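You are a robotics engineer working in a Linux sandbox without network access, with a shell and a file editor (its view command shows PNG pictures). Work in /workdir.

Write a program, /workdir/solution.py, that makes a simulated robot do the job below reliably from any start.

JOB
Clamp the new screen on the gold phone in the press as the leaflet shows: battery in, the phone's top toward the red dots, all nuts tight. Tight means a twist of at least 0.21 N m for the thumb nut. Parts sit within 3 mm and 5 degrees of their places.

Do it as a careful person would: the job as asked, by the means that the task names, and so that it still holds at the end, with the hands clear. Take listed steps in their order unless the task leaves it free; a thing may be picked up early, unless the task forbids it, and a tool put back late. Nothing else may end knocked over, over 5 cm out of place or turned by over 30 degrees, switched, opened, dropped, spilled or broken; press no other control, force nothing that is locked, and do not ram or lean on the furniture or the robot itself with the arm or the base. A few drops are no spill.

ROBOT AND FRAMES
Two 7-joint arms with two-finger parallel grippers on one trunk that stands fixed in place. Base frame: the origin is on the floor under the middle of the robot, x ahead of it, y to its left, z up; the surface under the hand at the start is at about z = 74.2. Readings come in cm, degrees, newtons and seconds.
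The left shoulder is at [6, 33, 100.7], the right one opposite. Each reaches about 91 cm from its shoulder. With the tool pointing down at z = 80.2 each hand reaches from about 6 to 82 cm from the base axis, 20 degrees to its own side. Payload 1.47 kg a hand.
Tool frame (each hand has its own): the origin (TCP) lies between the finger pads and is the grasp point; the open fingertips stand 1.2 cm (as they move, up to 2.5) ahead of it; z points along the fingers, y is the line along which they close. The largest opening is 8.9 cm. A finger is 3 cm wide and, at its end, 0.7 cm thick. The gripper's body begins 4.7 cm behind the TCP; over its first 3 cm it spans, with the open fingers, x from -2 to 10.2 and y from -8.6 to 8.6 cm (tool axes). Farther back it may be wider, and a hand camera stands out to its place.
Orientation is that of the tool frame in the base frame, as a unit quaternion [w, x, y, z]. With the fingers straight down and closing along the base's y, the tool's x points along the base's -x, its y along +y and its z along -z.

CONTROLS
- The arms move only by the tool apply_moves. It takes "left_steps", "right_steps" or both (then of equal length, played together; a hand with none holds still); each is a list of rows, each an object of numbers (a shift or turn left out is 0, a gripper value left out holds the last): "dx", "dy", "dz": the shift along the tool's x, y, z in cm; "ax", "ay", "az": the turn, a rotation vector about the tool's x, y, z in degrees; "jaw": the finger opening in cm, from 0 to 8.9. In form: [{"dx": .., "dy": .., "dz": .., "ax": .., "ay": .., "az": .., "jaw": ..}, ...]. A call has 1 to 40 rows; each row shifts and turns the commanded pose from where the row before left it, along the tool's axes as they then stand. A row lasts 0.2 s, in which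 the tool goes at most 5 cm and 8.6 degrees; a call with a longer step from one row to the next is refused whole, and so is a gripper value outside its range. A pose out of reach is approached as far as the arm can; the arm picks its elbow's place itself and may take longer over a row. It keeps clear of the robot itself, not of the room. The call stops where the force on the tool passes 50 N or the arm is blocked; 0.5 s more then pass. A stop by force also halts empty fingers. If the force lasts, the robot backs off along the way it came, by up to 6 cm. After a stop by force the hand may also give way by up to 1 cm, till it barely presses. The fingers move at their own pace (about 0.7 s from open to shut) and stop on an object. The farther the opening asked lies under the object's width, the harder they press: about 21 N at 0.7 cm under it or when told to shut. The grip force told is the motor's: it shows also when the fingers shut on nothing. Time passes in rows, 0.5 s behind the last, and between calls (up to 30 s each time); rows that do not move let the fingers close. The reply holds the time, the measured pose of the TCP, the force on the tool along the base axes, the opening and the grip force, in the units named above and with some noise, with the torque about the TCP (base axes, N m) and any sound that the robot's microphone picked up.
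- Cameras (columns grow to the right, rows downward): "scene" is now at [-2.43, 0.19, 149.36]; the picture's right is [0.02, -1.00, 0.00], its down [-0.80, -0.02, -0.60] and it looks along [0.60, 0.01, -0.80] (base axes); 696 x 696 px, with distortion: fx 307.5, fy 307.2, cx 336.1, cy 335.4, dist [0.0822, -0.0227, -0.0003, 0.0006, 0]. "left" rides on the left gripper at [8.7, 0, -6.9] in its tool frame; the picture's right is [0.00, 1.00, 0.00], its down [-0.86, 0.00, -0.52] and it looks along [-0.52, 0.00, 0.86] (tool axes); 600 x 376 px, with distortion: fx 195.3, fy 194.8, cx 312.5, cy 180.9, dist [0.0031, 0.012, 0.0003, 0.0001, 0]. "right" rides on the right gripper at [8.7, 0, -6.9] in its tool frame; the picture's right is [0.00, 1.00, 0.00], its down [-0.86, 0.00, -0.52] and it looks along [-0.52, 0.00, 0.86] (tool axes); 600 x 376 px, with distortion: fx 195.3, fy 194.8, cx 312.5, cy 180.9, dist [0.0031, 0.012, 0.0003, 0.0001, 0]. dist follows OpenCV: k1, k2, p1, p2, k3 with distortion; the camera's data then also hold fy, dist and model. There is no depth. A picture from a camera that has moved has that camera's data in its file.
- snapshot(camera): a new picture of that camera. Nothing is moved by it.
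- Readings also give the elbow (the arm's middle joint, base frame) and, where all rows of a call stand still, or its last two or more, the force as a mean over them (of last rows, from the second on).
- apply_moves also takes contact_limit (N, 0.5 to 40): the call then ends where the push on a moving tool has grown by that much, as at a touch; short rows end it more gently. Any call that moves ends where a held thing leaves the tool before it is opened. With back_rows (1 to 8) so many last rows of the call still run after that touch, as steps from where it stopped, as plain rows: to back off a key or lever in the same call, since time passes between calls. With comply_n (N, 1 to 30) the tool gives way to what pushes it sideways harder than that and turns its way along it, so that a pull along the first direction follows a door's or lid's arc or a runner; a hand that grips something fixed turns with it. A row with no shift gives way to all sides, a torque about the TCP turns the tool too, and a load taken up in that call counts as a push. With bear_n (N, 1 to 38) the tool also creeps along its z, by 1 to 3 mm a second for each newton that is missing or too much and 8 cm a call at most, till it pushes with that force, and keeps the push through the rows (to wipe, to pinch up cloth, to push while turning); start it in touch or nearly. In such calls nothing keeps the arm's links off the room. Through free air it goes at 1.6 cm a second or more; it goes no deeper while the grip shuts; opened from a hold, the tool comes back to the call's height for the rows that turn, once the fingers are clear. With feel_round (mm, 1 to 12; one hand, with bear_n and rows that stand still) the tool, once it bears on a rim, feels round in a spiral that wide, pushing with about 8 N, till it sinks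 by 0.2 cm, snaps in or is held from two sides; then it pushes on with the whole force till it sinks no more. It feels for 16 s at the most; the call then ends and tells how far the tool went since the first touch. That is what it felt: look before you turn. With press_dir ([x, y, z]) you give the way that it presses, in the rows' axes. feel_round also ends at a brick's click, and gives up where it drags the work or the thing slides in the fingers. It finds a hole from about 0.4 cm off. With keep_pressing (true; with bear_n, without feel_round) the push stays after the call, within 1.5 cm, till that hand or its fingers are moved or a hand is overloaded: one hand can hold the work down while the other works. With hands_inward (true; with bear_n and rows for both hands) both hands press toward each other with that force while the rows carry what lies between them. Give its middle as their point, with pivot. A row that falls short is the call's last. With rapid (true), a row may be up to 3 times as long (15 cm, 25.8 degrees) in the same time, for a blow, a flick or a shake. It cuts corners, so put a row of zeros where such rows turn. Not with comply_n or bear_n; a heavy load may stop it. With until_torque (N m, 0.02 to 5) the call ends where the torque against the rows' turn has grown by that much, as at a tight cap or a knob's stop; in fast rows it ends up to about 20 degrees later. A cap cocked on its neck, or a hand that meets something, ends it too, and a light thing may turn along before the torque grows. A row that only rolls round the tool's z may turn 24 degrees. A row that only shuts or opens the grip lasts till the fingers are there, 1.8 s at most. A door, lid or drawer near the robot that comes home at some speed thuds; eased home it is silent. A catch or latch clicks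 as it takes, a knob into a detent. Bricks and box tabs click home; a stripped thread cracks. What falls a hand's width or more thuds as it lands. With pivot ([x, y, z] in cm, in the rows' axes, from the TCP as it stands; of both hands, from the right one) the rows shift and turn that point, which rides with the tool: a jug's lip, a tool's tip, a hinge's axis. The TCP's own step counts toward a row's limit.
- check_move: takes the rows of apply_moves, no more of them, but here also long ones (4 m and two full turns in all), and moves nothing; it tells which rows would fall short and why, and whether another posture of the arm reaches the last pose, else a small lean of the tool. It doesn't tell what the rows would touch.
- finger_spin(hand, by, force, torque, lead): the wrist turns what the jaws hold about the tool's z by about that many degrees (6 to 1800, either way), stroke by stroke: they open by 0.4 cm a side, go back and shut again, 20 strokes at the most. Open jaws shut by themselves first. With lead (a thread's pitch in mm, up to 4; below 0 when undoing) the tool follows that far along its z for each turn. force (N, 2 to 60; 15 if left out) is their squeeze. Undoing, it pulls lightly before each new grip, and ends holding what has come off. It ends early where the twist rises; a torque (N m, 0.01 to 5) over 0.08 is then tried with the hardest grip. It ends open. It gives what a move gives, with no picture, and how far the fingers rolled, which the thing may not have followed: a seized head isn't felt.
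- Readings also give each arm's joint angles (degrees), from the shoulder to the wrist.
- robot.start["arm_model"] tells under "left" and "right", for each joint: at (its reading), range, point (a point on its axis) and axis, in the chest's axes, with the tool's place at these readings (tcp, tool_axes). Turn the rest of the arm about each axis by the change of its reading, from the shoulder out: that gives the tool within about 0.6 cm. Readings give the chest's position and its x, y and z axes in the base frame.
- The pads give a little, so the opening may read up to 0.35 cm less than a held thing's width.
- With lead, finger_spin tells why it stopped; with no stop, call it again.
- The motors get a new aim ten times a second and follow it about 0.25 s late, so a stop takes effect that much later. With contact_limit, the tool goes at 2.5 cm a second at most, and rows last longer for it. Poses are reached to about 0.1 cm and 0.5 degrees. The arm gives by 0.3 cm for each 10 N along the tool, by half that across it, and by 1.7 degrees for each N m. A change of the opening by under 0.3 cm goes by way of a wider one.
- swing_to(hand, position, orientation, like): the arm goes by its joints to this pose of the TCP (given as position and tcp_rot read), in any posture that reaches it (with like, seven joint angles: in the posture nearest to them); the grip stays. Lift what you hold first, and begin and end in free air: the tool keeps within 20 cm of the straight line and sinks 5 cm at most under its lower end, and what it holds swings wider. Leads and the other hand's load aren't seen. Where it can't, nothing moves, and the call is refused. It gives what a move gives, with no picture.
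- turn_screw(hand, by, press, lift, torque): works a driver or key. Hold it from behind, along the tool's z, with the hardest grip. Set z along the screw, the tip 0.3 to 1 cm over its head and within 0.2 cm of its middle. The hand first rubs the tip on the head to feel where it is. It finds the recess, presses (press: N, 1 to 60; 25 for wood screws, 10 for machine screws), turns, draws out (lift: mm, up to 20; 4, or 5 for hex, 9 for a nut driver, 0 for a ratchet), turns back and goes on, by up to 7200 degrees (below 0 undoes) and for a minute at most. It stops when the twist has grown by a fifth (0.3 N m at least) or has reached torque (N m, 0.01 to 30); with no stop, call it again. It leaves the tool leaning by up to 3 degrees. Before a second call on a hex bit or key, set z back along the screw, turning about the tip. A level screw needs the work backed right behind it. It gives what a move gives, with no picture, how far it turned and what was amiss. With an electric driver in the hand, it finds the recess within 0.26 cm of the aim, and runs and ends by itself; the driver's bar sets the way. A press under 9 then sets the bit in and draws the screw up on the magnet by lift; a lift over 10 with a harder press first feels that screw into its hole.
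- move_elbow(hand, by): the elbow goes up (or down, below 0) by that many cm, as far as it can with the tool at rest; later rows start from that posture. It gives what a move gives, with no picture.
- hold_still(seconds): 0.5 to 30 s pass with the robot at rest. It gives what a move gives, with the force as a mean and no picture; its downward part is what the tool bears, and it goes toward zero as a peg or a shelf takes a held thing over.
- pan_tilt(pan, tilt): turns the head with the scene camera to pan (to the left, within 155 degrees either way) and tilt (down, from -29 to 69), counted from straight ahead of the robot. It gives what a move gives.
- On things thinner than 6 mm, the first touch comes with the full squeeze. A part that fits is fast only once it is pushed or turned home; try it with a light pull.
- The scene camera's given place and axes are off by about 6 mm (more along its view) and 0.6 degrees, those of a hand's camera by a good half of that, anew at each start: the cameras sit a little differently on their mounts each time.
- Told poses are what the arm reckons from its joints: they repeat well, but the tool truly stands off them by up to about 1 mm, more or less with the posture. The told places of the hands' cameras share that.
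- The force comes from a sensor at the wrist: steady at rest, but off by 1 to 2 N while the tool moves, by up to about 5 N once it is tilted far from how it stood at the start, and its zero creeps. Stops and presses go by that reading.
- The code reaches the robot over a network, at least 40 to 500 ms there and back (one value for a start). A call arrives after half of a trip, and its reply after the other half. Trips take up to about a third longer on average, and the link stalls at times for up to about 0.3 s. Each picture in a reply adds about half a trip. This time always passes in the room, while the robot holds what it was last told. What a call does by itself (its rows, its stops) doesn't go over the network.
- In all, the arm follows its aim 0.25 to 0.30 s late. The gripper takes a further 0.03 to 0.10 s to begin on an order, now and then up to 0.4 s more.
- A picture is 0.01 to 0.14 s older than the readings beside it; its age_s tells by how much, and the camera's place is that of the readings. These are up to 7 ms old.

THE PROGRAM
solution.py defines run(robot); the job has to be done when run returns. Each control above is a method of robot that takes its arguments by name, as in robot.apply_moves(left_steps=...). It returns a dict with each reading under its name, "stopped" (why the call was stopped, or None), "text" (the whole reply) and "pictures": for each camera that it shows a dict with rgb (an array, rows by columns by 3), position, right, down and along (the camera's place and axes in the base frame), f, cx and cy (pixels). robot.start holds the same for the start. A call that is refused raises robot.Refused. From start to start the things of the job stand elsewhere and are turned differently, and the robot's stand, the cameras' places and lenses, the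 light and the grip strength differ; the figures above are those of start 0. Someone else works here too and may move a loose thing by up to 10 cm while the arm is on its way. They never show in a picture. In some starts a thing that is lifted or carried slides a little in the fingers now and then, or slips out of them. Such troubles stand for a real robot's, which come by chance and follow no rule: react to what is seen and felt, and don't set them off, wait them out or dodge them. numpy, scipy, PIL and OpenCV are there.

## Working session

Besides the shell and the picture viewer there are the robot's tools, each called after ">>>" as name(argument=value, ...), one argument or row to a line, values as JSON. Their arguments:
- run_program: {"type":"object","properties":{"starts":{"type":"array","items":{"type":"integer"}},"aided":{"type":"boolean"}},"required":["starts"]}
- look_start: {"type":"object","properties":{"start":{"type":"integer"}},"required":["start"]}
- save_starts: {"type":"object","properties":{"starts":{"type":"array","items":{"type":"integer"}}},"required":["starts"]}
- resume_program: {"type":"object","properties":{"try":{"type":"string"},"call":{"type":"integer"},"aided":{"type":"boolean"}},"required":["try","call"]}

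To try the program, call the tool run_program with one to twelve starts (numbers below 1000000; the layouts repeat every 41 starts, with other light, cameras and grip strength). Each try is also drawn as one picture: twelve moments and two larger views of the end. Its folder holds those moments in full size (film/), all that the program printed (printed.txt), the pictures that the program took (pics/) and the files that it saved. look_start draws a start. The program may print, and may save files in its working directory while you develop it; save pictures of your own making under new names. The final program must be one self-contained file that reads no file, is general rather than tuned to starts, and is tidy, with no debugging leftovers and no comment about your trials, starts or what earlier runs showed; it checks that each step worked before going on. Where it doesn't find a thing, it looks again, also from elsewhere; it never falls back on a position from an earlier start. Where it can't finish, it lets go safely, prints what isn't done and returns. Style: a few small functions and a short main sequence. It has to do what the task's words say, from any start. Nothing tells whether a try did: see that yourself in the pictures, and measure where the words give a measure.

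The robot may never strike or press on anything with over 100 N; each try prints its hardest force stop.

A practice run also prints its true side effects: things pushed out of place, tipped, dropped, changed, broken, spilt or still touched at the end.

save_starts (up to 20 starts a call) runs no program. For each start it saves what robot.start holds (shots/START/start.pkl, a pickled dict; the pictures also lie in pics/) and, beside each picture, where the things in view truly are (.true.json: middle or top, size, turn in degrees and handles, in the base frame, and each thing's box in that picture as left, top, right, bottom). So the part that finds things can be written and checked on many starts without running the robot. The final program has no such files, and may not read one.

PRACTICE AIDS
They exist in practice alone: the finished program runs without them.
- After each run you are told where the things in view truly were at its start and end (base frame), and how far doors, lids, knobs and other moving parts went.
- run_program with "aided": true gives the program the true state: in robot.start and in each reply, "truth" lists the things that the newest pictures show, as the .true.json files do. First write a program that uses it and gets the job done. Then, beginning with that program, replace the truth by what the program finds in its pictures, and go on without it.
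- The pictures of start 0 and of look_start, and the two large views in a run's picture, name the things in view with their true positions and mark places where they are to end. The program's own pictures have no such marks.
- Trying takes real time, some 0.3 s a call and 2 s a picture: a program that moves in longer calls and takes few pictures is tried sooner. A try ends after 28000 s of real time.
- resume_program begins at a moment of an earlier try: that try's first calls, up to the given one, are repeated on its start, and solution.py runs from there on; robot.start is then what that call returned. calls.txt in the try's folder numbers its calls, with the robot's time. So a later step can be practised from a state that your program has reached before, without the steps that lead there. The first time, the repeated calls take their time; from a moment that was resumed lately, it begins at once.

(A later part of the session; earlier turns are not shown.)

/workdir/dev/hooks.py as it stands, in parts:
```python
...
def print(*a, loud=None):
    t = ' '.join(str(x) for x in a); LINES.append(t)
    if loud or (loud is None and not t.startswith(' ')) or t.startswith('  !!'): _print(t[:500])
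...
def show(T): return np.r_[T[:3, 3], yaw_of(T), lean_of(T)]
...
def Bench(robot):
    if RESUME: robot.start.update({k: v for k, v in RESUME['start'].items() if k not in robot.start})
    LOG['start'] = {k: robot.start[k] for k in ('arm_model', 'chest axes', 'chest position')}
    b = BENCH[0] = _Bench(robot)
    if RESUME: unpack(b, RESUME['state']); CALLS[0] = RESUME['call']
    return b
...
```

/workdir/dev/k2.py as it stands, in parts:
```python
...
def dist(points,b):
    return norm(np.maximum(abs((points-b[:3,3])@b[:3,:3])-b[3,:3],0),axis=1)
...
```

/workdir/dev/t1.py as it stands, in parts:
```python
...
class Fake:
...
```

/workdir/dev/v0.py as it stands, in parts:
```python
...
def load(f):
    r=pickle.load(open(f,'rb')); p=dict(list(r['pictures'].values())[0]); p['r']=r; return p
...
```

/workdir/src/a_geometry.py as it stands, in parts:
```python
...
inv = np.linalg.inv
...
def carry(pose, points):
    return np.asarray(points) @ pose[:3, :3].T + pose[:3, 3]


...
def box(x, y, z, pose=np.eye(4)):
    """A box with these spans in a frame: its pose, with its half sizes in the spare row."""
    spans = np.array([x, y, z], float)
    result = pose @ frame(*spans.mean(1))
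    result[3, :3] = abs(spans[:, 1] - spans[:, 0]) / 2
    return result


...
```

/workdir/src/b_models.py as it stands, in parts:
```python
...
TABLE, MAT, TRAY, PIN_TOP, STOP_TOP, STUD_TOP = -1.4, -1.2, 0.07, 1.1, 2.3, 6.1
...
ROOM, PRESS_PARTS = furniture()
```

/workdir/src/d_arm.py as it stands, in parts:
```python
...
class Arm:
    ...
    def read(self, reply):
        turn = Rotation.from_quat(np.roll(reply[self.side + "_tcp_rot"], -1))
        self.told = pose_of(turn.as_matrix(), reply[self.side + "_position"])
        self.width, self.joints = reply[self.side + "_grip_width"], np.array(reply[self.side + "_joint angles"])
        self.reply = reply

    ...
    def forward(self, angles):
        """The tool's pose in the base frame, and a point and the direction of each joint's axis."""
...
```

```bash
cd /workdir && grep -n "thumb nut" runs/020_start5/log.txt | cut -c1-200 | head -60; python - <<'E'
exec(open('dev/k2.py').read().split("if __name__=='__main__':\n  for s,")[0])
for s in (9,19):
    L=pickle.load(open(f'runs/020_start{s}/log.pkl','rb')); b=Bench(Fake(s)); st=L['states'][0][1]
    for a,(o,m,g) in zip(b.arms,st['arms']): a.origin=o
    big=box((-9.3, 9.3), (-52.8, -44.4), (TABLE, 14.2))
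    for c in L['calls']:
        if c[6]=='right' and ('leant' in c[2] or 'hardest press' in c[2]):
            P=carry(inv(b.right.origin),b.right.forward(c[4])[1]); F=np.linspace(P[4],P[3],6)
            print(s,c[0],show(c[3]),c[4].round(0),P[4],dist(F,ROOM[4]).min().round(1),dist(F,big).min().round(1),[l[:90] for l in c[2].split('\n') if 'lean' in l or 'hardest' in l][:1])
E
```

```text
62:    stock thumb nut [  7.25 -17.08   0.21  -0.  ] 0.98
63:    stock thumb nut [-11.12 -13.49   0.22   0.  ] 0.97
64:    stock thumb nut [11.39 -4.6   0.22 -0.  ] 0.97
65:    stock thumb nut [ 26.73 -24.77   0.17  -0.  ] 0.88
465: == step 14 thumb nut call 360 t 523/693 real 909
466:  plan thumb nut [11.39 -4.6   0.22 -0.  ] right yaw 15 tilt 8 open 4.359999999999999 -> [-18.   -11.     0.2   13.49] False
469:    best find_again [363] thumb nut q1.00 [11.36 -4.63  0.33  0.    0.68] d[-0.03 -0.04  0.11] [ 0.1  0.7 -0. ]
472:    best find_again [363, 366] thumb nut q1.00 [11.39 -4.64  0.39 -0.    0.49] d[ 0.03 -0.01  0.06] [ 0.1 -0.2  0. ]
482:  plan thumb nut [-18.   -11.     0.2   13.49] left yaw 315 tilt 0 open 4.359999999999999 -> [  3.8    4.8    6.55 135.  ] True
486:    best find_again [378] thumb nut q0.98 [-17.98 -11.04   0.1   13.48   0.45] d[ 0.01 -0.04 -0.1 ] [-0.3 -0.4 -0. ]
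489:    best find_again [378, 381] thumb nut q0.98 [-17.97 -11.05   0.14  13.49   0.78] d[ 0.01 -0.01  0.03] [-0.3 -0.1 -0. ]
504:    best locate [392, 394] thumb nut q0.99 [-17.02  -9.87   0.06   1.31   0.54] d[-0. -0. -0.] [3.1 0.9 0.2]
505:    best locate [392, 394] thumb nut q0.99 [-17.02  -9.87   0.06   1.31   0.54] d[-0. -0. -0.] [3.1 0.9 0.2]
506:    best locate [392, 394] thumb nut q0.99 [-17.02  -9.87   0.05  -3.72   4.65] d[ 0.   -0.   -0.02] [-0.5  3.9 -2.9]
507:    best locate [392, 394] thumb nut q0.98 [-17.02  -9.87   0.06  -0.8    3.88] d[-0.   -0.   -0.01] [-1.5 -1.4  0.4]
508: found thumb nut [-17.02  -9.87   0.06   1.31   0.54] 0.99 call 394
509:  plan thumb nut [-17.02  -9.87   0.06   1.31] left yaw 330 tilt 0 open 4.359999999999999 -> [  3.8    4.8    6.55 120.  ] True
512:    best find_again [397] thumb nut q0.98 [-17.08  -9.88   0.06   1.31   0.51] d[-0.06 -0.   -0.01] [ 0.  -0.1 -0. ]
515:    best find_again [397, 400] thumb nut q0.99 [-17.08  -9.87   0.04   1.31   0.47] d[-0.    0.01 -0.01] [ 0. -0.  0.]
521:    fit in_hand [405] thumb nut q0.93 [  3.69   4.61   8.31 120.05] d[-0.02  0.08  0.04] [0.9 1.5 0. ]
557:    fit check_seat [432] thumb nut q0.98 [3.85 4.8  6.65 0.05] d[ 0.   -0.02  0.1 ] [ 0.3 -0.1  0. ]
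558: == step 15 thumb nut call 432 t 966/728 real 1322
559:  plan thumb nut [-11.12 -13.49   0.22   0.  ] right yaw 15 tilt 0 open 4.359999999999999 -> [ -3.8   -4.8    6.55 105.  ] True
563:    best find_again [436] thumb nut q1.00 [-11.17 -13.5    0.29  -0.     0.34] d[-0.05 -0.01  0.06] [-0.2  0.2  0. ]
566:    best find_again [436, 439] thumb nut q1.00 [-11.15 -13.51   0.31   0.     0.2 ] d[ 0.02 -0.01  0.03] [ 0.  -0.3  0. ]
573:    fit in_hand [445] thumb nut q1.00 [ -3.66  -4.97   8.51 104.86] d[-0.19 -0.04  0.02] [-0.4  0.6  0. ]
608:    fit check_seat [471] thumb nut q0.82 [-3.77 -4.8   6.63  0.12] d[ 0.   -0.    0.09] [ 0.1 -0.2  0. ]
609: == step 16 thumb nut call 471 t 972/1175 real 1591
610:  plan thumb nut [  7.25 -17.08   0.21  -0.  ] right yaw 0 tilt 0 open 4.359999999999999 -> [  3.8   -4.8    6.55 105.  ] True
613:    best find_again [474] thumb nut q1.00 [  7.22 -17.13   0.3    0.     0.53] d[-0.03 -0.05  0.08] [0.1 0.5 0. ]
616:    best find_again [474, 477] thumb nut q1.00 [  7.24 -17.14   0.32   0.     0.4 ] d[ 0.02 -0.01  0.03] [ 0.1 -0.2  0. ]
622:    fit in_hand [482] thumb nut q1.00 [  3.86  -4.89   8.42 105.29] d[-0.08 -0.03 -0.01] [-0.3 -0.  -0. ]
655:    fit check_seat [506] thumb nut q0.89 [ 3.79 -4.81  6.61  0.1 ] d[-0.   -0.02  0.05] [-0.1 -0.3  0. ]
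656: == step 17 thumb nut call 506 t 972/1378 real 1848
657:  plan thumb nut [ 26.73 -24.77   0.17  -0.  ] right yaw 45 tilt 48 open 3.46 -> [-10.   -15.     0.2  -24.91] False
660:    best find_again [509] thumb nut q1.00 [ 26.8  -24.8    0.07  -0.     0.02] d[ 0.07 -0.03 -0.09] [0. 0. 0.]
662:    best find_again [509, 511] thumb nut q1.00 [ 26.8  -24.8    0.05  -0.     0.22] d[-0.    0.01 -0.03] [ 0.1 -0.2 -0. ]
672:  plan thumb nut [-10.   -15.     0.2  -24.91] right yaw 30 tilt 0 open 4.359999999999999 -> [-3.8   4.8   6.55 90.  ] True
675:    best find_again [522] thumb nut q0.93 [ -9.95 -15.11   0.31 -24.91   1.28] d[ 0.09 -0.08  0.11] [-0.5  1.2  0. ]
678:    best find_again [522, 525] thumb nut q0.95 [ -9.99 -15.12   0.23 -24.9    1.22] d[-0.03 -0.02 -0.08] [-0.1 -0.1  0. ]
692:    best locate [535, 537] thumb nut q0.92 [-15.22  -5.2   -0.19  -2.38   6.16] d[0.   0.   0.01] [-3.6 -2.  -2.7]
693:    best locate [535, 537] thumb nut q0.93 [-15.22  -5.2   -0.2   -2.62   6.28] d[-0.    0.   -0.01] [-3.8 -1.9 -2.7]
694:    best locate [535, 537] thumb nut q0.92 [-15.22  -5.2   -0.19  -2.38   6.16] d[0.   0.   0.01] [-3.6 -2.  -2.7]
695:    best locate [535, 537] thumb nut q0.93 [-15.22  -5.2   -0.2   -2.64   6.31] d[-0.    0.   -0.01] [-3.8 -2.  -2.7]
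696: found thumb nut [-15.22  -5.2   -0.2   -2.62   6.28] 0.93 call 537
697:  plan thumb nut [-15.22  -5.2   -0.2   -2.62] right yaw 15 tilt 0 open 4.359999999999999 -> [ -3.8    4.8    6.55 105.  ] True
700:    best find_again [540] thumb nut q0.68 [-15.13  -5.17  -0.21  -2.66   4.18] d[ 0.09  0.04 -0.02] [0.3 2.1 0. ]
703:    best find_again [540, 543] thumb nut q0.68 [-15.18  -5.18  -0.32  -2.72   1.88] d[-0.06 -0.02 -0.1 ] [ 0.7  2.2 -0. ]
723:The job is not done: the thumb nut is not in place
9 80 [ 29.17 -31.7    4.82  49.58  41.37] [-19.  78.  43.  46. -10.  38. -58.] [ 11.13 -41.43  20.42] 7.7 7.1 ['the right forearm leant on something, up to 46 N']
9 81 [ 29.17 -31.71   4.82  49.44  41.31] [-19.  78.  43.  46. -10.  38. -58.] [ 11.11 -41.35  20.44] 7.8 7.2 ['the right forearm leant on something, up to 6 N']
9 82 [ 29.16 -31.7    9.82  49.24  41.27] [-20.  72.  43.  47. -10.  41. -56.] [ 11.14 -41.59  25.35] 12.0 11.6 ['the right forearm leant on something, up to 6 N']
9 83 [ 29.16 -31.7    9.84  49.24  41.27] [-20.  72.  43.  47. -10.  41. -56.] [ 11.14 -41.59  25.35] 12.0 11.6 ['hardest press of base, trunk or arm so far: 46 N']
9 84 [ 24.83 -35.59  14.78  -0.25  19.7 ] [ -5.  54.  13.  55. -13.  53.   8.] [  9.4  -36.4   35.51] 23.1 22.8 ['hardest press of base, trunk or arm so far: 46 N']
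9 86 [ 24.85 -25.61  14.75  -0.15  19.81] [  5.  58.  11.  48. -15.  56.  15.] [  9.6  -27.53  35.44] 26.0 25.5 ['hardest press of base, trunk or arm so far: 46 N']
9 88 [ 24.82 -25.61  14.84  -0.15  19.81] [  5.  57.  11.  48. -15.  56.  15.] [  9.58 -27.53  35.55] 26.0 25.6 ['hardest press of base, trunk or arm so far: 46 N']
9 89 [ 28.22 -31.29   7.07  48.22  39.81] [-20.  73.  42.  49.  -9.  41. -56.] [ 10.89 -41.43  23.28] 10.1 9.7 ['hardest press of base, trunk or arm so far: 46 N']
9 91 [ 28.19 -31.3    7.35  48.09  39.83] [-20.  73.  42.  49.  -9.  41. -56.] [ 10.88 -41.36  23.51] 10.3 9.9 ['hardest press of base, trunk or arm so far: 46 N']
9 92 [ 28.17 -31.33   4.08  48.09  39.83] [-19.  76.  42.  48.  -9.  39. -57.] [ 10.86 -41.29  20.42] 7.7 7.1 ['hardest press of base, trunk or arm so far: 46 N']
9 94 [ 28.26 -31.31   4.17  48.09  39.83] [-19.  76.  42.  48.  -9.  39. -57.] [ 10.94 -41.22  20.44] 7.8 7.2 ['hardest press of base, trunk or arm so far: 46 N']
9 95 [ 29.22 -31.73   4.65  49.57  41.02] [-18.  78.  42.  44.  -9.  39. -59.] [ 11.3  -41.3   20.43] 7.9 7.2 ['the right forearm leant on something, up to 43 N']
9 96 [ 29.22 -31.73   4.65  49.57  41.02] [-18.  78.  42.  44.  -9.  39. -59.] [ 11.3  -41.3   20.43] 7.9 7.2 ['the right forearm leant on something, up to 5 N']
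9 97 [ 29.11 -31.67   9.79  49.5   40.96] [-19.  72.  42.  47.  -8.  42. -56.] [ 11.22 -41.61  25.43] 12.1 11.7 ['the right forearm leant on something, up to 5 N']
9 98 [ 29.12 -31.68   9.82  49.5   40.96] [-19.  72.  42.  47.  -8.  42. -56.] [ 11.22 -41.61  25.43] 12.1 11.7 ['hardest press of base, trunk or arm so far: 46 N']
9 99 [ 24.87 -35.61  14.85   0.21  19.81] [ -4.  54.  12.  55. -12.  53.   6.] [  9.39 -36.41  35.54] 23.1 22.8 ['hardest press of base, trunk or arm so far: 46 N']
9 101 [ 24.82 -25.56  14.92   0.21  19.81] [  5.  57.  10.  48. -14.  56.  15.] [  9.53 -27.41  35.58] 26.2 25.7 ['hardest press of base, trunk or arm so far: 46 N']
9 103 [ 24.81 -25.57  14.89   0.21  19.81] [  5.  57.  10.  48. -14.  56.  15.] [  9.53 -27.51  35.63] 26.2 25.7 ['hardest press of base, trunk or arm so far: 46 N']
9 104 [ 28.16 -31.18   7.08  48.59  39.75] [-19.  73.  42.  49.  -8.  41. -57.] [ 10.94 -41.32  23.35] 10.2 9.8 ['hardest press of base, trunk or arm so far: 46 N']
9 106 [ 28.26 -31.35   7.18  48.41  39.81] [-19.  73.  42.  48.  -8.  42. -57.] [ 11.03 -41.41  23.43] 10.3 9.9 ['hardest press of base, trunk or arm so far: 46 N']
9 107 [ 28.28 -31.4    4.11  48.59  39.75] [-18.  77.  41.  47.  -8.  40. -58.] [ 11.04 -41.26  20.55] 7.9 7.3 ['hardest press of base, trunk or arm so far: 46 N']
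9 109 [ 28.26 -31.29   4.22  48.59  39.75] [-18.  76.  41.  47.  -8.  40. -58.] [ 11.02 -41.18  20.6 ] 8.0 7.4 ['hardest press of base, trunk or arm so far: 46 N']
9 110 [ 29.21 -31.61   4.61  49.53  41.06] [-18.  78.  41.  44.  -8.  39. -59.] [ 11.34 -41.16  20.55] 8.0 7.4 ['the right forearm leant on something, up to 42 N']
9 111 [ 29.17 -31.63   4.6   49.53  41.06] [-18.  78.  41.  45.  -8.  39. -59.] [ 11.3  -41.27  20.52] 8.0 7.3 ['the right forearm leant on something, up to 6 N']
9 112 [ 29.11 -31.67   9.78  49.43  40.9 ] [-18.  72.  41.  46.  -7.  42. -57.] [ 11.26 -41.55  25.57] 12.3 11.9 ['the right forearm leant on something, up to 6 N']
9 113 [ 29.12 -31.65   9.79  49.43  40.9 ] [-18.  72.  41.  46.  -7.  42. -57.] [ 11.26 -41.55  25.57] 12.3 11.9 ['hardest press of base, trunk or arm so far: 46 N']
9 114 [ 24.85 -35.63  14.86   0.09  19.81] [ -4.  54.  11.  55. -11.  53.   6.] [  9.4  -36.49  35.47] 23.0 22.7 ['hardest press of base, trunk or arm so far: 46 N']
9 116 [ 24.79 -25.62  14.83   0.21  19.81] [  6.  57.   9.  48. -13.  56.  14.] [  9.49 -27.51  35.56] 26.2 25.7 ['hardest press of base, trunk or arm so far: 46 N']
9 118 [ 24.79 -25.66  14.86   0.21  19.81] [  5.  57.   9.  48. -13.  56.  14.] [  9.51 -27.62  35.56] 26.2 25.7 ['hardest press of base, trunk or arm so far: 46 N']
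9 119 [ 28.16 -31.39   7.09  48.35  39.88] [-19.  73.  41.  49.  -7.  41. -57.] [ 10.88 -41.38  23.45] 10.3 9.9 ['hardest press of base, trunk or arm so far: 46 N']
9 121 [ 28.27 -31.25   7.32  48.35  39.88] [-19.  73.  41.  49.  -7.  41. -57.] [ 10.99 -41.28  23.68] 10.6 10.1 ['hardest press of base, trunk or arm so far: 46 N']
9 122 [ 28.29 -31.22   4.1   48.35  39.88] [-18.  76.  41.  47.  -7.  40. -58.] [ 11.04 -41.06  20.5 ] 8.0 7.3 ['hardest press of base, trunk or arm so far: 46 N']
9 124 [ 28.34 -31.34   4.23  48.35  39.88] [-18.  76.  41.  47.  -7.  40. -58.] [ 11.05 -41.21  20.65] 8.0 7.4 ['hardest press of base, trunk or arm so far: 46 N']
9 125 [ 28.23 -31.35   4.23  48.35  39.88] [-18.  76.  41.  48.  -7.  39. -58.] [ 10.95 -41.24  20.61] 7.9 7.3 ['hardest press of base, trunk or arm so far: 46 N']
9 126 [ 28.94 -31.64   4.47  49.42  40.83] [-18.  77.  41.  46.  -7.  38. -59.] [ 11.17 -41.26  20.4 ] 7.8 7.2 ['the right forearm leant on something, up to 41 N']
9 127 [ 28.2  -31.34   9.86  48.4   39.83] [-19.  70.  40.  49.  -6.  43. -56.] [ 10.9  -41.49  26.11] 12.7 12.4 ['the right forearm leant on something, up to 41 N']
9 128 [ 28.17 -31.31   9.81  48.33  39.78] [-19.  70.  41.  49.  -6.  43. -56.] [ 10.89 -41.42  26.09] 12.7 12.4 ['hardest press of base, trunk or arm so far: 46 N']
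9 129 [ 24.82 -35.62  14.93   0.17  19.81] [ -5.  54.  13.  55. -13.  53.   7.] [  9.37 -36.57  35.6 ] 23.1 22.8 ['hardest press of base, trunk or arm so far: 46 N']
9 131 [ 24.81 -25.67  14.87   0.19  19.81] [  4.  57.  11.  48. -15.  56.  15.] [  9.56 -27.7   35.61] 26.0 25.6 ['hardest press of base, trunk or arm so far: 46 N']
9 133 [ 24.81 -25.65  14.85   0.17  19.81] [  4.  57.  11.  48. -15.  56.  15.] [  9.56 -27.69  35.55] 26.0 25.6 ['hardest press of base, trunk or arm so far: 46 N']
9 134 [ 28.16 -31.32   7.07  48.46  39.76] [-20.  73.  43.  49.  -9.  41. -56.] [ 10.9  -41.44  23.37] 10.2 9.8 ['hardest press of base, trunk or arm so far: 46 N']
9 136 [ 28.28 -31.34   7.24  48.46  39.76] [-19.  74.  42.  48.  -9.  42. -56.] [ 11.03 -41.43  23.47] 10.3 9.9 ['hardest press of base, trunk or arm so far: 46 N']
9 137 [ 28.29 -31.32   4.17  48.48  39.86] [-19.  77.  42.  47.  -9.  40. -58.] [ 11.02 -41.25  20.58] 7.9 7.3 ['hardest press of base, trunk or arm so far: 46 N']
9 139 [ 29.22 -31.67   4.64  49.68  40.9 ] [-18.  78.  42.  44.  -9.  39. -59.] [ 11.31 -41.31  20.5 ] 7.9 7.3 ['the right forearm leant on something, up to 42 N']
9 140 [ 29.19 -31.71   4.65  49.57  41.02] [-18.  78.  42.  45.  -9.  39. -59.] [ 11.28 -41.31  20.48] 7.9 7.3 ['the right forearm leant on something, up to 6 N']
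9 141 [ 29.08 -31.71   9.8   49.5   40.96] [-19.  72.  42.  47.  -8.  42. -56.] [ 11.23 -41.61  25.51] 12.2 11.8 ['the right forearm leant on something, up to 6 N']
9 142 [ 29.09 -31.7    9.83  49.63  40.95] [-19.  72.  42.  46.  -8.  42. -56.] [ 11.24 -41.65  25.56] 12.2 11.8 ['hardest press of base, trunk or arm so far: 46 N']
9 143 [ 24.8  -35.73  14.79  -0.17  19.81] [ -5.  54.  12.  55. -12.  53.   7.] [  9.38 -36.56  35.42] 22.9 22.6 ['hardest press of base, trunk or arm so far: 46 N']
9 145 [ 24.79 -25.64  14.82  -0.17  19.81] [  5.  57.  10.  48. -14.  56.  15.] [  9.51 -27.54  35.5 ] 26.1 25.7 ['hardest press of base, trunk or arm so far: 46 N']
9 147 [ 24.8  -25.66  14.85  -0.17  19.92] [  5.  57.  10.  48. -14.  56.  15.] [  9.49 -27.55  35.61] 26.2 25.7 ['hardest press of base, trunk or arm so far: 46 N']
9 148 [ 28.22 -31.41   7.09  48.47  40.09] [-20.  73.  42.  49.  -8.  41. -57.] [ 10.95 -41.55  23.29] 10.1 9.7 ['hardest press of base, trunk or arm so far: 46 N']
9 150 [ 28.22 -31.25   7.3   48.47  40.09] [-20.  73.  42.  49.  -8.  41. -57.] [ 10.94 -41.47  23.51] 10.3 9.9 ['hardest press of base, trunk or arm so far: 46 N']
9 151 [ 28.21 -31.28   4.18  48.47  40.09] [-19.  76.  42.  48.  -8.  39. -58.] [ 10.92 -41.25  20.48] 7.8 7.2 ['hardest press of base, trunk or arm so far: 46 N']
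9 153 [ 29.13 -31.68   4.67  49.56  41.24] [-18.  77.  42.  45.  -8.  39. -59.] [ 11.2  -41.3   20.46] 7.9 7.2 ['the right forearm leant on something, up to 44 N']
9 154 [ 29.12 -31.68   4.67  49.56  41.24] [-18.  77.  42.  45.  -8.  39. -59.] [ 11.2  -41.41  20.46] 7.8 7.2 ['the right forearm leant on something, up to 5 N']
9 155 [ 29.01 -31.7    9.87  49.48  41.1 ] [-19.  72.  42.  47.  -7.  42. -57.] [ 11.15 -41.65  25.55] 12.2 11.8 ['the right forearm leant on something, up to 5 N']
9 156 [ 29.02 -31.62   9.89  49.48  41.1 ] [-19.  72.  42.  48.  -7.  42. -57.] [ 11.13 -41.57  25.56] 12.2 11.9 ['hardest press of base, trunk or arm so far: 46 N']
9 157 [ 24.78 -35.56  14.85  -0.05  19.81] [ -4.  53.  11.  55. -11.  53.   6.] [  9.34 -36.39  35.44] 23.0 22.7 ['hardest press of base, trunk or arm so far: 46 N']
9 159 [ 24.75 -25.56  14.86  -0.05  19.81] [  6.  57.   9.  48. -13.  56.  15.] [  9.49 -27.45  35.61] 26.3 25.8 ['hardest press of base, trunk or arm so far: 46 N']
9 161 [ 24.75 -25.59  14.85  -0.05  19.81] [  6.  57.   9.  48. -13.  56.  14.] [  9.49 -27.51  35.56] 26.2 25.7 ['hardest press of base, trunk or arm so far: 46 N']
9 162 [ 28.17 -31.28   7.11  48.34  40.1 ] [-19.  73.  41.  49.  -7.  41. -57.] [ 10.89 -41.35  23.34] 10.2 9.8 ['hardest press of base, trunk or arm so far: 46 N']
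9 164 [ 28.26 -31.34   7.29  48.33  40.02] [-19.  73.  41.  48.  -7.  41. -57.] [ 10.99 -41.47  23.57] 10.4 10.0 ['hardest press of base, trunk or arm so far: 46 N']
9 165 [ 28.26 -31.35   4.12  48.34  40.1 ] [-18.  76.  41.  47.  -7.  40. -59.] [ 10.98 -41.28  20.48] 7.8 7.2 ['hardest press of base, trunk or arm so far: 46 N']
9 167 [ 29.2  -31.68   4.66  49.56  41.24] [-18.  77.  41.  45.  -7.  39. -60.] [ 11.29 -41.28  20.56] 8.0 7.4 ['the right forearm leant on something, up to 43 N']
9 168 [ 29.16 -31.73   4.65  49.56  41.24] [-18.  77.  41.  45.  -7.  39. -60.] [ 11.25 -41.39  20.53] 7.9 7.3 ['the right forearm leant on something, up to 6 N']
9 169 [ 29.13 -31.67   9.77  49.49  41.18] [-18.  72.  41.  46.  -6.  42. -57.] [ 11.25 -41.61  25.54] 12.2 11.8 ['the right forearm leant on something, up to 6 N']
9 170 [ 29.15 -31.69   9.81  49.43  41.14] [-18.  72.  41.  46.  -6.  42. -57.] [ 11.25 -41.61  25.54] 12.2 11.8 ['hardest press of base, trunk or arm so far: 46 N']
9 171 [ 24.82 -35.66  14.81  -0.03  19.7 ] [ -4.  53.  10.  55. -10.  53.   6.] [  9.39 -36.4   35.52] 23.1 22.8 ['hardest press of base, trunk or arm so far: 46 N']
9 173 [ 24.77 -25.64  14.89  -0.03  19.81] [  6.  57.   8.  48. -12.  56.  14.] [  9.49 -27.44  35.63] 26.3 25.8 ['hardest press of base, trunk or arm so far: 46 N']
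9 175 [ 24.77 -25.67  14.88  -0.05  19.81] [  6.  57.   8.  48. -12.  56.  14.] [  9.51 -27.55  35.63] 26.3 25.8 ['hardest press of base, trunk or arm so far: 46 N']
9 176 [ 28.18 -31.34   7.04  48.39  40.06] [-19.  73.  41.  50.  -6.  41. -57.] [ 10.86 -41.37  23.29] 10.1 9.7 ['hardest press of base, trunk or arm so far: 46 N']
9 178 [ 28.3  -31.34   7.24  48.22  40.14] [-19.  73.  40.  49.  -6.  41. -57.] [ 10.96 -41.34  23.48] 10.3 9.9 ['hardest press of base, trunk or arm so far: 46 N']
9 179 [ 28.2  -31.32   4.1   48.22  40.14] [-18.  76.  40.  48.  -6.  39. -59.] [ 10.92 -41.11  20.49] 7.9 7.3 ['hardest press of base, trunk or arm so far: 46 N']
9 181 [ 28.35 -31.29   4.17  48.34  40.1 ] [-18.  76.  40.  47.  -6.  40. -59.] [ 11.04 -41.08  20.5 ] 7.9 7.3 ['hardest press of base, trunk or arm so far: 46 N']
9 182 [ 28.24 -31.34   4.16  48.22  40.14] [-18.  76.  40.  48.  -6.  39. -59.] [ 10.94 -41.23  20.56] 7.9 7.3 ['hardest press of base, trunk or arm so far: 46 N']
9 183 [ 29.2  -31.74   4.68  49.59  41.34] [-18.  77.  40.  45.  -6.  38. -60.] [ 11.26 -41.22  20.5 ] 7.9 7.3 ['the right forearm leant on something, up to 43 N']
9 184 [ 29.2  -31.75   4.68  49.59  41.34] [-18.  77.  40.  45.  -6.  38. -60.] [ 11.25 -41.33  20.5 ] 7.9 7.3 ['the right forearm leant on something, up to 5 N']
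9 185 [ 29.11 -31.65  11.75  49.35  41.12] [-18.  70.  40.  47.  -5.  43. -57.] [ 11.2  -41.5   27.43] 14.0 13.7 ['the right forearm leant on something, up to 5 N']
9 186 [-22.03 -39.85  26.95  -0.26   0.26] [-39. -40.  26. 138.  16.  79. -21.] [-29.06 -37.15  51.64] 43.5 42.9 ['hardest press of base, trunk or arm so far: 46 N']
19 305 [ 28.55 -27.08   7.26  32.01  50.05] [-29.  78.  57.  67. -64.  15.  -2.] [  7.69 -38.44  17.28] 7.2 6.7 ['the right forearm leant on something, up to 55 N']
19 306 [ 28.55 -27.08   7.25  32.01  50.05] [-29.  78.  57.  67. -64.  15.  -2.] [  7.69 -38.44  17.28] 7.2 6.7 ['the right forearm leant on something, up to 5 N']
19 307 [ 28.46 -26.99   9.72  31.84  49.83] [-30.  75.  58.  69. -63.  17.  -2.] [  7.63 -38.44  19.84] 8.8 8.2 ['the right forearm leant on something, up to 5 N']
19 308 [ 28.48 -27.     9.76  31.91  49.98] [-30.  75.  58.  69. -62.  17.  -2.] [  7.63 -38.44  19.84] 8.8 8.2 ['hardest press of base, trunk or arm so far: 55 N']
19 309 [ 24.68 -31.21  14.77  -0.08  19.81] [-18.  62.  50.  53. -51.  62.  24.] [  9.79 -34.27  35.6 ] 22.7 22.4 ['hardest press of base, trunk or arm so far: 55 N']
19 311 [ 24.6  -21.23  14.76  -0.05  19.81] [ -3.  66.  46.  42. -51.  66.  28.] [  9.95 -24.88  35.72] 24.8 24.2 ['hardest press of base, trunk or arm so far: 55 N']
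19 313 [ 24.6  -21.25  14.78  -0.05  19.81] [ -4.  66.  46.  42. -51.  66.  28.] [  9.95 -24.93  35.7 ] 24.8 24.2 ['hardest press of base, trunk or arm so far: 55 N']
19 314 [ 27.98 -27.51   7.71  34.87  48.64] [-32.  81.  64.  67. -61.  22. -12.] [  7.76 -39.37  18.35] 7.1 6.5 ['the right forearm leant on something, up to 30 N']
19 315 [ 27.57 -26.95   9.84  34.41  47.79] [-33.  78.  64.  69. -60.  24. -11.] [  7.6  -38.98  20.85] 9.1 8.6 ['the right forearm leant on something, up to 30 N']
19 316 [ 27.58 -26.94   9.75  34.55  47.77] [-33.  78.  64.  69. -60.  24. -11.] [  7.62 -39.03  20.87] 9.1 8.6 ['hardest press of base, trunk or arm so far: 55 N']
19 317 [ 24.63 -31.25  14.76   0.04  19.7 ] [-18.  63.  52.  53. -53.  62.  24.] [  9.8  -34.36  35.64] 22.6 22.3 ['hardest press of base, trunk or arm so far: 55 N']
19 319 [ 24.63 -21.17  14.77   0.19  19.7 ] [ -3.  67.  48.  41. -52.  66.  28.] [ 10.03 -24.87  35.74] 24.7 24.0 ['hardest press of base, trunk or arm so far: 55 N']
19 321 [ 24.62 -21.23  14.81   0.07  19.7 ] [ -4.  66.  48.  41. -52.  66.  28.] [ 10.02 -24.94  35.8 ] 24.7 24.1 ['hardest press of base, trunk or arm so far: 55 N']
19 322 [ 27.82 -27.16   7.25  31.58  48.53] [-32.  79.  60.  68. -63.  19.  -5.] [  7.46 -38.81  17.91] 7.3 6.7 ['the right forearm leant on something, up to 19 N']
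19 323 [ 27.55 -26.92   9.81  31.39  47.88] [-33.  77.  63.  70. -64.  22.  -4.] [  7.39 -38.79  20.71] 9.1 8.6 ['the right forearm leant on something, up to 17 N']
19 324 [ 27.55 -26.9    9.8   31.39  47.88] [-33.  77.  63.  70. -64.  22.  -4.] [  7.39 -38.69  20.71] 9.2 8.7 ['hardest press of base, trunk or arm so far: 55 N']
19 325 [ 24.68 -31.21  14.75   0.09  19.58] [-18.  63.  52.  53. -53.  63.  24.] [  9.86 -34.29  35.65] 22.6 22.3 ['hardest press of base, trunk or arm so far: 55 N']
19 327 [ 24.67 -21.23  14.78   0.21  19.58] [ -3.  67.  48.  40. -52.  67.  28.] [ 10.07 -24.88  35.82] 24.7 24.0 ['hardest press of base, trunk or arm so far: 55 N']
19 329 [ 24.66 -21.2   14.78   0.09  19.58] [ -3.  67.  48.  40. -52.  67.  28.] [ 10.06 -24.84  35.78] 24.7 24.0 ['hardest press of base, trunk or arm so far: 55 N']
19 330 [ 27.97 -27.29   7.55  33.86  48.59] [-32.  81.  64.  67. -64.  22.  -9.] [  7.76 -39.16  18.24] 7.1 6.6 ['the right forearm leant on something, up to 28 N']
19 331 [ 27.6  -26.9    9.81  33.44  47.76] [-33.  78.  65.  69. -62.  24.  -9.] [  7.6  -38.86  20.89] 9.2 8.7 ['the right forearm leant on something, up to 27 N']
19 332 [ 27.6  -26.91   9.82  33.44  47.76] [-33.  78.  65.  69. -62.  24.  -9.] [  7.6  -38.86  20.89] 9.2 8.7 ['hardest press of base, trunk or arm so far: 55 N']
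19 333 [ 24.61 -31.2   14.77   0.04  19.92] [-19.  63.  54.  54. -55.  62.  25.] [  9.72 -34.5   35.61] 22.4 22.2 ['hardest press of base, trunk or arm so far: 55 N']
19 335 [ 24.62 -21.25  14.8    0.04  20.04] [ -4.  67.  50.  42. -54.  66.  29.] [  9.92 -24.95  35.75] 24.6 24.0 ['hardest press of base, trunk or arm so far: 55 N']
19 337 [ 24.63 -21.26  14.78   0.04  20.04] [ -4.  67.  50.  42. -54.  66.  29.] [  9.96 -25.02  35.66] 24.5 23.9 ['hardest press of base, trunk or arm so far: 55 N']
19 338 [ 27.94 -26.79   6.7   35.93  39.92] [-28.  81.  65.  60. -58.  35. -15.] [  9.49 -37.84  20.98] 9.9 9.4 ['hardest press of base, trunk or arm so far: 55 N']
19 340 [ 28.15 -26.85   3.61  36.19  40.37] [-26.  84.  63.  58. -59.  32. -16.] [  9.47 -37.68  17.59] 7.7 7.1 ['the right forearm leant on something, up to 15 N']
19 341 [ 27.83 -26.76   9.81  35.93  39.92] [-29.  78.  67.  61. -58.  37. -14.] [  9.43 -37.88  24.  ] 12.2 11.8 ['the right forearm leant on something, up to 16 N']
19 342 [ 27.88 -26.77   9.83  35.88  39.95] [-28.  78.  67.  61. -58.  37. -14.] [  9.48 -37.93  24.08] 12.2 11.8 ['hardest press of base, trunk or arm so far: 55 N']
19 343 [ 24.59 -31.13  14.76  -0.03  19.81] [-19.  64.  54.  53. -56.  63.  25.] [  9.77 -34.32  35.66] 22.4 22.1 ['hardest press of base, trunk or arm so far: 55 N']
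19 345 [ 24.65 -21.29  14.78  -0.03  19.81] [ -4.  67.  50.  41. -55.  67.  29.] [ 10.03 -24.99  35.8 ] 24.5 23.9 ['hardest press of base, trunk or arm so far: 55 N']
19 347 [ 24.64 -21.26  14.78   0.09  19.81] [ -4.  67.  50.  41. -55.  67.  29.] [ 10.   -24.85  35.83] 24.5 23.9 ['hardest press of base, trunk or arm so far: 55 N']
19 348 [ 27.52 -26.91   6.39  29.54  47.86] [-31.  79.  59.  69. -67.  18.   1.] [  7.26 -38.59  17.35] 7.0 6.6 ['hardest press of base, trunk or arm so far: 55 N']
19 350 [ 27.63 -26.91   6.51  29.39  47.87] [-31.  79.  59.  69. -67.  18.   1.] [  7.34 -38.56  17.44] 7.1 6.6 ['hardest press of base, trunk or arm so far: 55 N']
19 351 [ 28.62 -26.86   6.03  30.89  49.96] [-29.  81.  59.  66. -69.  16.   0.] [  7.84 -38.37  16.11] 6.4 5.8 ['the right forearm leant on something, up to 55 N']
19 352 [ 28.58 -26.83   6.01  30.91  50.06] [-29.  81.  59.  66. -69.  16.   1.] [  7.82 -38.36  16.13] 6.4 5.8 ['the right forearm leant on something, up to 6 N']
19 353 [ 28.52 -26.88   9.79  30.87  49.86] [-31.  77.  60.  68. -67.  19.   1.] [  7.77 -38.46  19.9 ] 8.8 8.2 ['the right forearm leant on something, up to 6 N']
19 354 [ 28.53 -26.88   9.8   30.87  49.86] [-31.  77.  60.  68. -67.  19.   1.] [  7.78 -38.43  19.95] 8.9 8.3 ['hardest press of base, trunk or arm so far: 55 N']
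19 355 [ 24.72 -31.28  14.81   0.28  19.92] [-19.  63.  54.  53. -55.  63.  24.] [  9.83 -34.58  35.72] 22.4 22.1 ['hardest press of base, trunk or arm so far: 55 N']
19 357 [ 24.63 -21.25  14.81  -0.05  19.81] [ -4.  67.  50.  41. -54.  67.  29.] [ 10.01 -24.94  35.76] 24.5 23.9 ['hardest press of base, trunk or arm so far: 55 N']
19 359 [ 24.62 -21.17  14.8   -0.05  19.81] [ -4.  67.  50.  41. -54.  67.  29.] [ 10.01 -24.92  35.85] 24.6 23.9 ['hardest press of base, trunk or arm so far: 55 N']
19 360 [ 27.91 -26.86   6.58  32.45  41.03] [-29.  83.  68.  59. -58.  36. -16.] [  9.6  -38.49  20.63] 9.2 8.7 ['hardest press of base, trunk or arm so far: 55 N']
19 362 [ 28.02 -26.93   6.69  32.97  40.71] [-28.  83.  68.  59. -58.  36. -16.] [  9.68 -38.35  20.76] 9.3 8.9 ['hardest press of base, trunk or arm so far: 55 N']
19 363 [ 28.43 -26.96   4.38  33.34  41.61] [-27.  85.  66.  57. -58.  33. -17.] [  9.75 -38.24  18.14] 7.6 7.1 ['the right forearm leant on something, up to 31 N']
19 364 [ 27.97 -26.99   9.78  32.84  40.72] [-29.  79.  67.  60. -55.  37. -16.] [  9.64 -38.47  23.93] 11.8 11.4 ['the right forearm leant on something, up to 31 N']
19 365 [ 27.98 -27.01   9.78  32.85  40.64] [-29.  79.  67.  60. -55.  37. -16.] [  9.63 -38.47  23.84] 11.8 11.3 ['hardest press of base, trunk or arm so far: 55 N']
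19 366 [ 24.69 -31.24  14.87  -0.29  19.81] [-19.  63.  54.  53. -55.  63.  25.] [  9.82 -34.42  35.75] 22.5 22.2 ['hardest press of base, trunk or arm so far: 55 N']
19 368 [ 24.67 -21.24  14.84   0.09  19.81] [ -4.  67.  50.  41. -54.  67.  29.] [ 10.01 -24.86  35.8 ] 24.6 23.9 ['hardest press of base, trunk or arm so far: 55 N']
19 370 [ 24.66 -21.2   14.86   0.07  19.81] [ -4.  67.  50.  41. -54.  67.  29.] [ 10.   -24.84  35.82] 24.6 24.0 ['hardest press of base, trunk or arm so far: 55 N']
19 371 [ 28.01 -27.06   6.67  37.53  43.06] [-28.  87.  74.  53. -52.  42. -30.] [ 10.53 -39.87  20.64] 8.4 8.0 ['hardest press of base, trunk or arm so far: 55 N']
19 373 [ 28.   -27.18   6.59  37.53  43.06] [-28.  87.  74.  53. -52.  42. -31.] [ 10.52 -39.97  20.55] 8.3 7.8 ['hardest press of base, trunk or arm so far: 55 N']
19 374 [ 28.69 -27.45   6.24  38.72  44.3 ] [-27.  87.  73.  52. -51.  39. -32.] [ 10.61 -39.96  19.76] 7.7 7.2 ['the right forearm leant on something, up to 58 N']
19 375 [ 28.74 -27.46   6.26  38.72  44.3 ] [-27.  88.  73.  52. -51.  40. -32.] [ 10.64 -39.94  19.74] 7.7 7.2 ['the right forearm leant on something, up to 6 N']
19 376 [ 28.66 -27.42  11.83  38.65  44.25] [-28.  82.  73.  53. -49.  43. -30.] [ 10.68 -40.18  25.27] 12.2 11.9 ['the right forearm leant on something, up to 6 N']
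19 377 [-21.87 -40.05  27.06  -0.14   0.49] [-122.   54.  137.  136.  -33.   90.   31.] [-28.26 -43.93  51.75] 42.5 42.1 ['hardest press of base, trunk or arm so far: 57 N']
```

```bash
cd /workdir && python - <<'E'
import pickle,glob,re,collections
C=collections.Counter(); O=collections.Counter()
for f in sorted(glob.glob('runs/02*/log.pkl')):
    L=pickle.load(open(f,'rb'))
    for c in L['calls']:
        if 'finger_spin' in c[1]:
            s=c[1].split('STOP')[-1] if 'STOP' in c[1] else 'none'
            C[re.sub(r'\d+ deg','N deg',s)[:200]]+=1
        if 'out of reach' in c[2] and f.startswith('runs/020'): O[f[5:16]]+=1
for k,v in C.most_common(): print(v,k)
print(O)
E
for r in 021_start0 022_start0 023_start0; do echo $r; cut -c1-230 runs/$r/printed.txt | head -24; done
```

```text
180 none
138  the twist at the wrist rose to the torque asked for
2  it turns too hard, or the strokes slip, at about 0.27 N m
1  it turns too hard, or the strokes slip, at about 0.28 N m
Counter({'020_start5/': 2})
021_start0
true [(81.3, 6.0, {'tilt': 0, 'foot_top_z': [80.5, 82.0]})]
stroke 0 21.3 2.72 [0.04, 0.03, 0.03, -0.01, 0.0, -0.02, 0.01, 0.0, -0.01, -0.01, 0.05, 0.07] [0.9, 2.7, -1.7]
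true [(81.3, -106.0, {'tilt': 0, 'foot_top_z': [80.5, 82.0]})]
stroke 1 21.0 2.8 [0.14, 0.13, 0.06, 0.0, 0.19, 0.1, -0.02, 0.21, 0.13, 0.01, 0.2, 0.12] [2.0, 1.9, -0.4]
true [(81.2, -122.0, {'tilt': 0, 'foot_top_z': [80.5, 82.0]})]
stroke 2 21.0 2.76 [0.03, -0.08, 0.09, 0.04, -0.07, 0.08, 0.04, -0.14, 0.04, 0.03, -0.08, 0.08] [-3.9, -4.8, -0.7]
true [(81.2, -123.0, {'tilt': 0, 'foot_top_z': [80.5, 82.0]})]
stroke 3 20.9 2.76 [0.12, -0.01, 0.16, 0.13, 0.0, 0.22, 0.09, 0.08, 0.34, 0.22, 0.09, 0.21] [-16.6, -23.6, 1.5]
CRASH Trouble('stopped in row 23 (right hand): the force on the tool passed its limit at 58 N (the readings are from after the stop); the commanded pose is now the measured one') [('run', 1319), ('<module>', 8), ('align', 537), ('
end call 417 real 194
022_start0
true [6.0] hand [ 3.76  4.79  8.1  59.93  0.26]
true [-73.0] hand [  3.75   4.82   8.1  -19.82   0.26]
stroke 0 [0.0, 0.01, 0.02, 0.02, 0.03, 0.02, 0.04, 0.03] [2.76, 2.76, 2.76, 2.76]
true [-88.0] hand [  3.77   4.8    8.08 -20.04   0.26]
stroke 1 [0.01, 0.03, 0.02, 0.03, 0.04, 0.04] [2.76, 2.76, 2.76]
true [-99.0] hand [  3.76   4.8    8.06 -19.93   0.26]
stroke 2 [-0.01, 0.04, 0.03, 0.05, 0.06] [2.76, 2.72, 2.72]
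true [-105.0] hand [  3.78   4.77   8.09 -19.93   0.26]
stroke 3 [0.0, 0.06, 0.03, -0.01, 0.06] [2.8, 2.76, 2.72]
true [-106.0] hand [  3.79   4.8    8.09 -20.15   0.26]
stroke 4 [0.0, 0.05, 0.03, -0.02, 0.05, 0.06] [2.8, 2.76, 2.72]
true [-107.0] hand [  3.81   4.84   8.13 -20.04   0.26]
stroke 5 [-0.01, 0.06, 0.05, 0.02, 0.0, 0.06, 0.07, 0.07, 0.09, 0.11, 0.15, 0.19, 0.22, 0.16, 0.18, 0.15, 0.15, 0.11, 0.13, 0.11, 0.08, 0.04, 0.04, -0.02, 0.11] [2.8, 2.76, 2.76, 2.72, 2.68, 2.72, 2.72, 2.76, 2.8, 2.8, 2.8, 2.76, 
true [-121.0] hand [  3.78   4.76   8.14 -19.93   0.36]
undo [0.06, 0.0, -0.05, -0.08, -0.11, -0.13, -0.15, -0.1, -0.16, -0.11, -0.09, -0.09, -0.06]
true [-113.0] hand [  3.82   4.8    8.07 -19.68   0.36]
end call 448 real 238
023_start0
0.12 720 the twist at the wrist rose to the torque asked for 109.0 3 23 s [-114.0]
0.16 180 the twist at the wrist rose to the torque asked for 1.0 2 11 s [-116.0]
0.21 180 the twist at the wrist rose to the torque asked for 2.0 2 12 s [-120.0]
0.21 180 the twist at the wrist rose to the torque asked for 1.0 2 11 s [-121.0]
0.24 180 the twist at the wrist rose to the torque asked for 134.0 6 41 s [-119.0]
0.24 180 the twist at the wrist rose to the torque asked for 1.0 2 12 s [-120.0]
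0.26 180  179.0 3 25 s [-121.0]
0.26 180  180.0 4 28 s [-122.0]
0.26 180  180.0 4 26 s [-123.0]
0.28 180  180.0 3 19 s [-124.0]
0.28 180  180.0 3 19 s [-124.0]
0.33 90  90.0 2 9 s [-125.0]
0.33 90  90.0 2 16 s [-125.0]
0.33 180  180.0 2 18 s [-125.0]
0.26 180  180.0 5 37 s [-126.0]
0.26 180  180.0 3 20 s [-127.0]
0.26 180 the twist at the wrist rose to the torque asked for 133.0 4 26 s [-127.0]
0.24 180  180.0 4 26 s [-128.0]
0.24 180 the twist at the wrist rose to the torque asked for 137.0 6 36 s [-128.0]
0.24 180  180.0 2 18 s [-128.0]
end call 404 real 578
```

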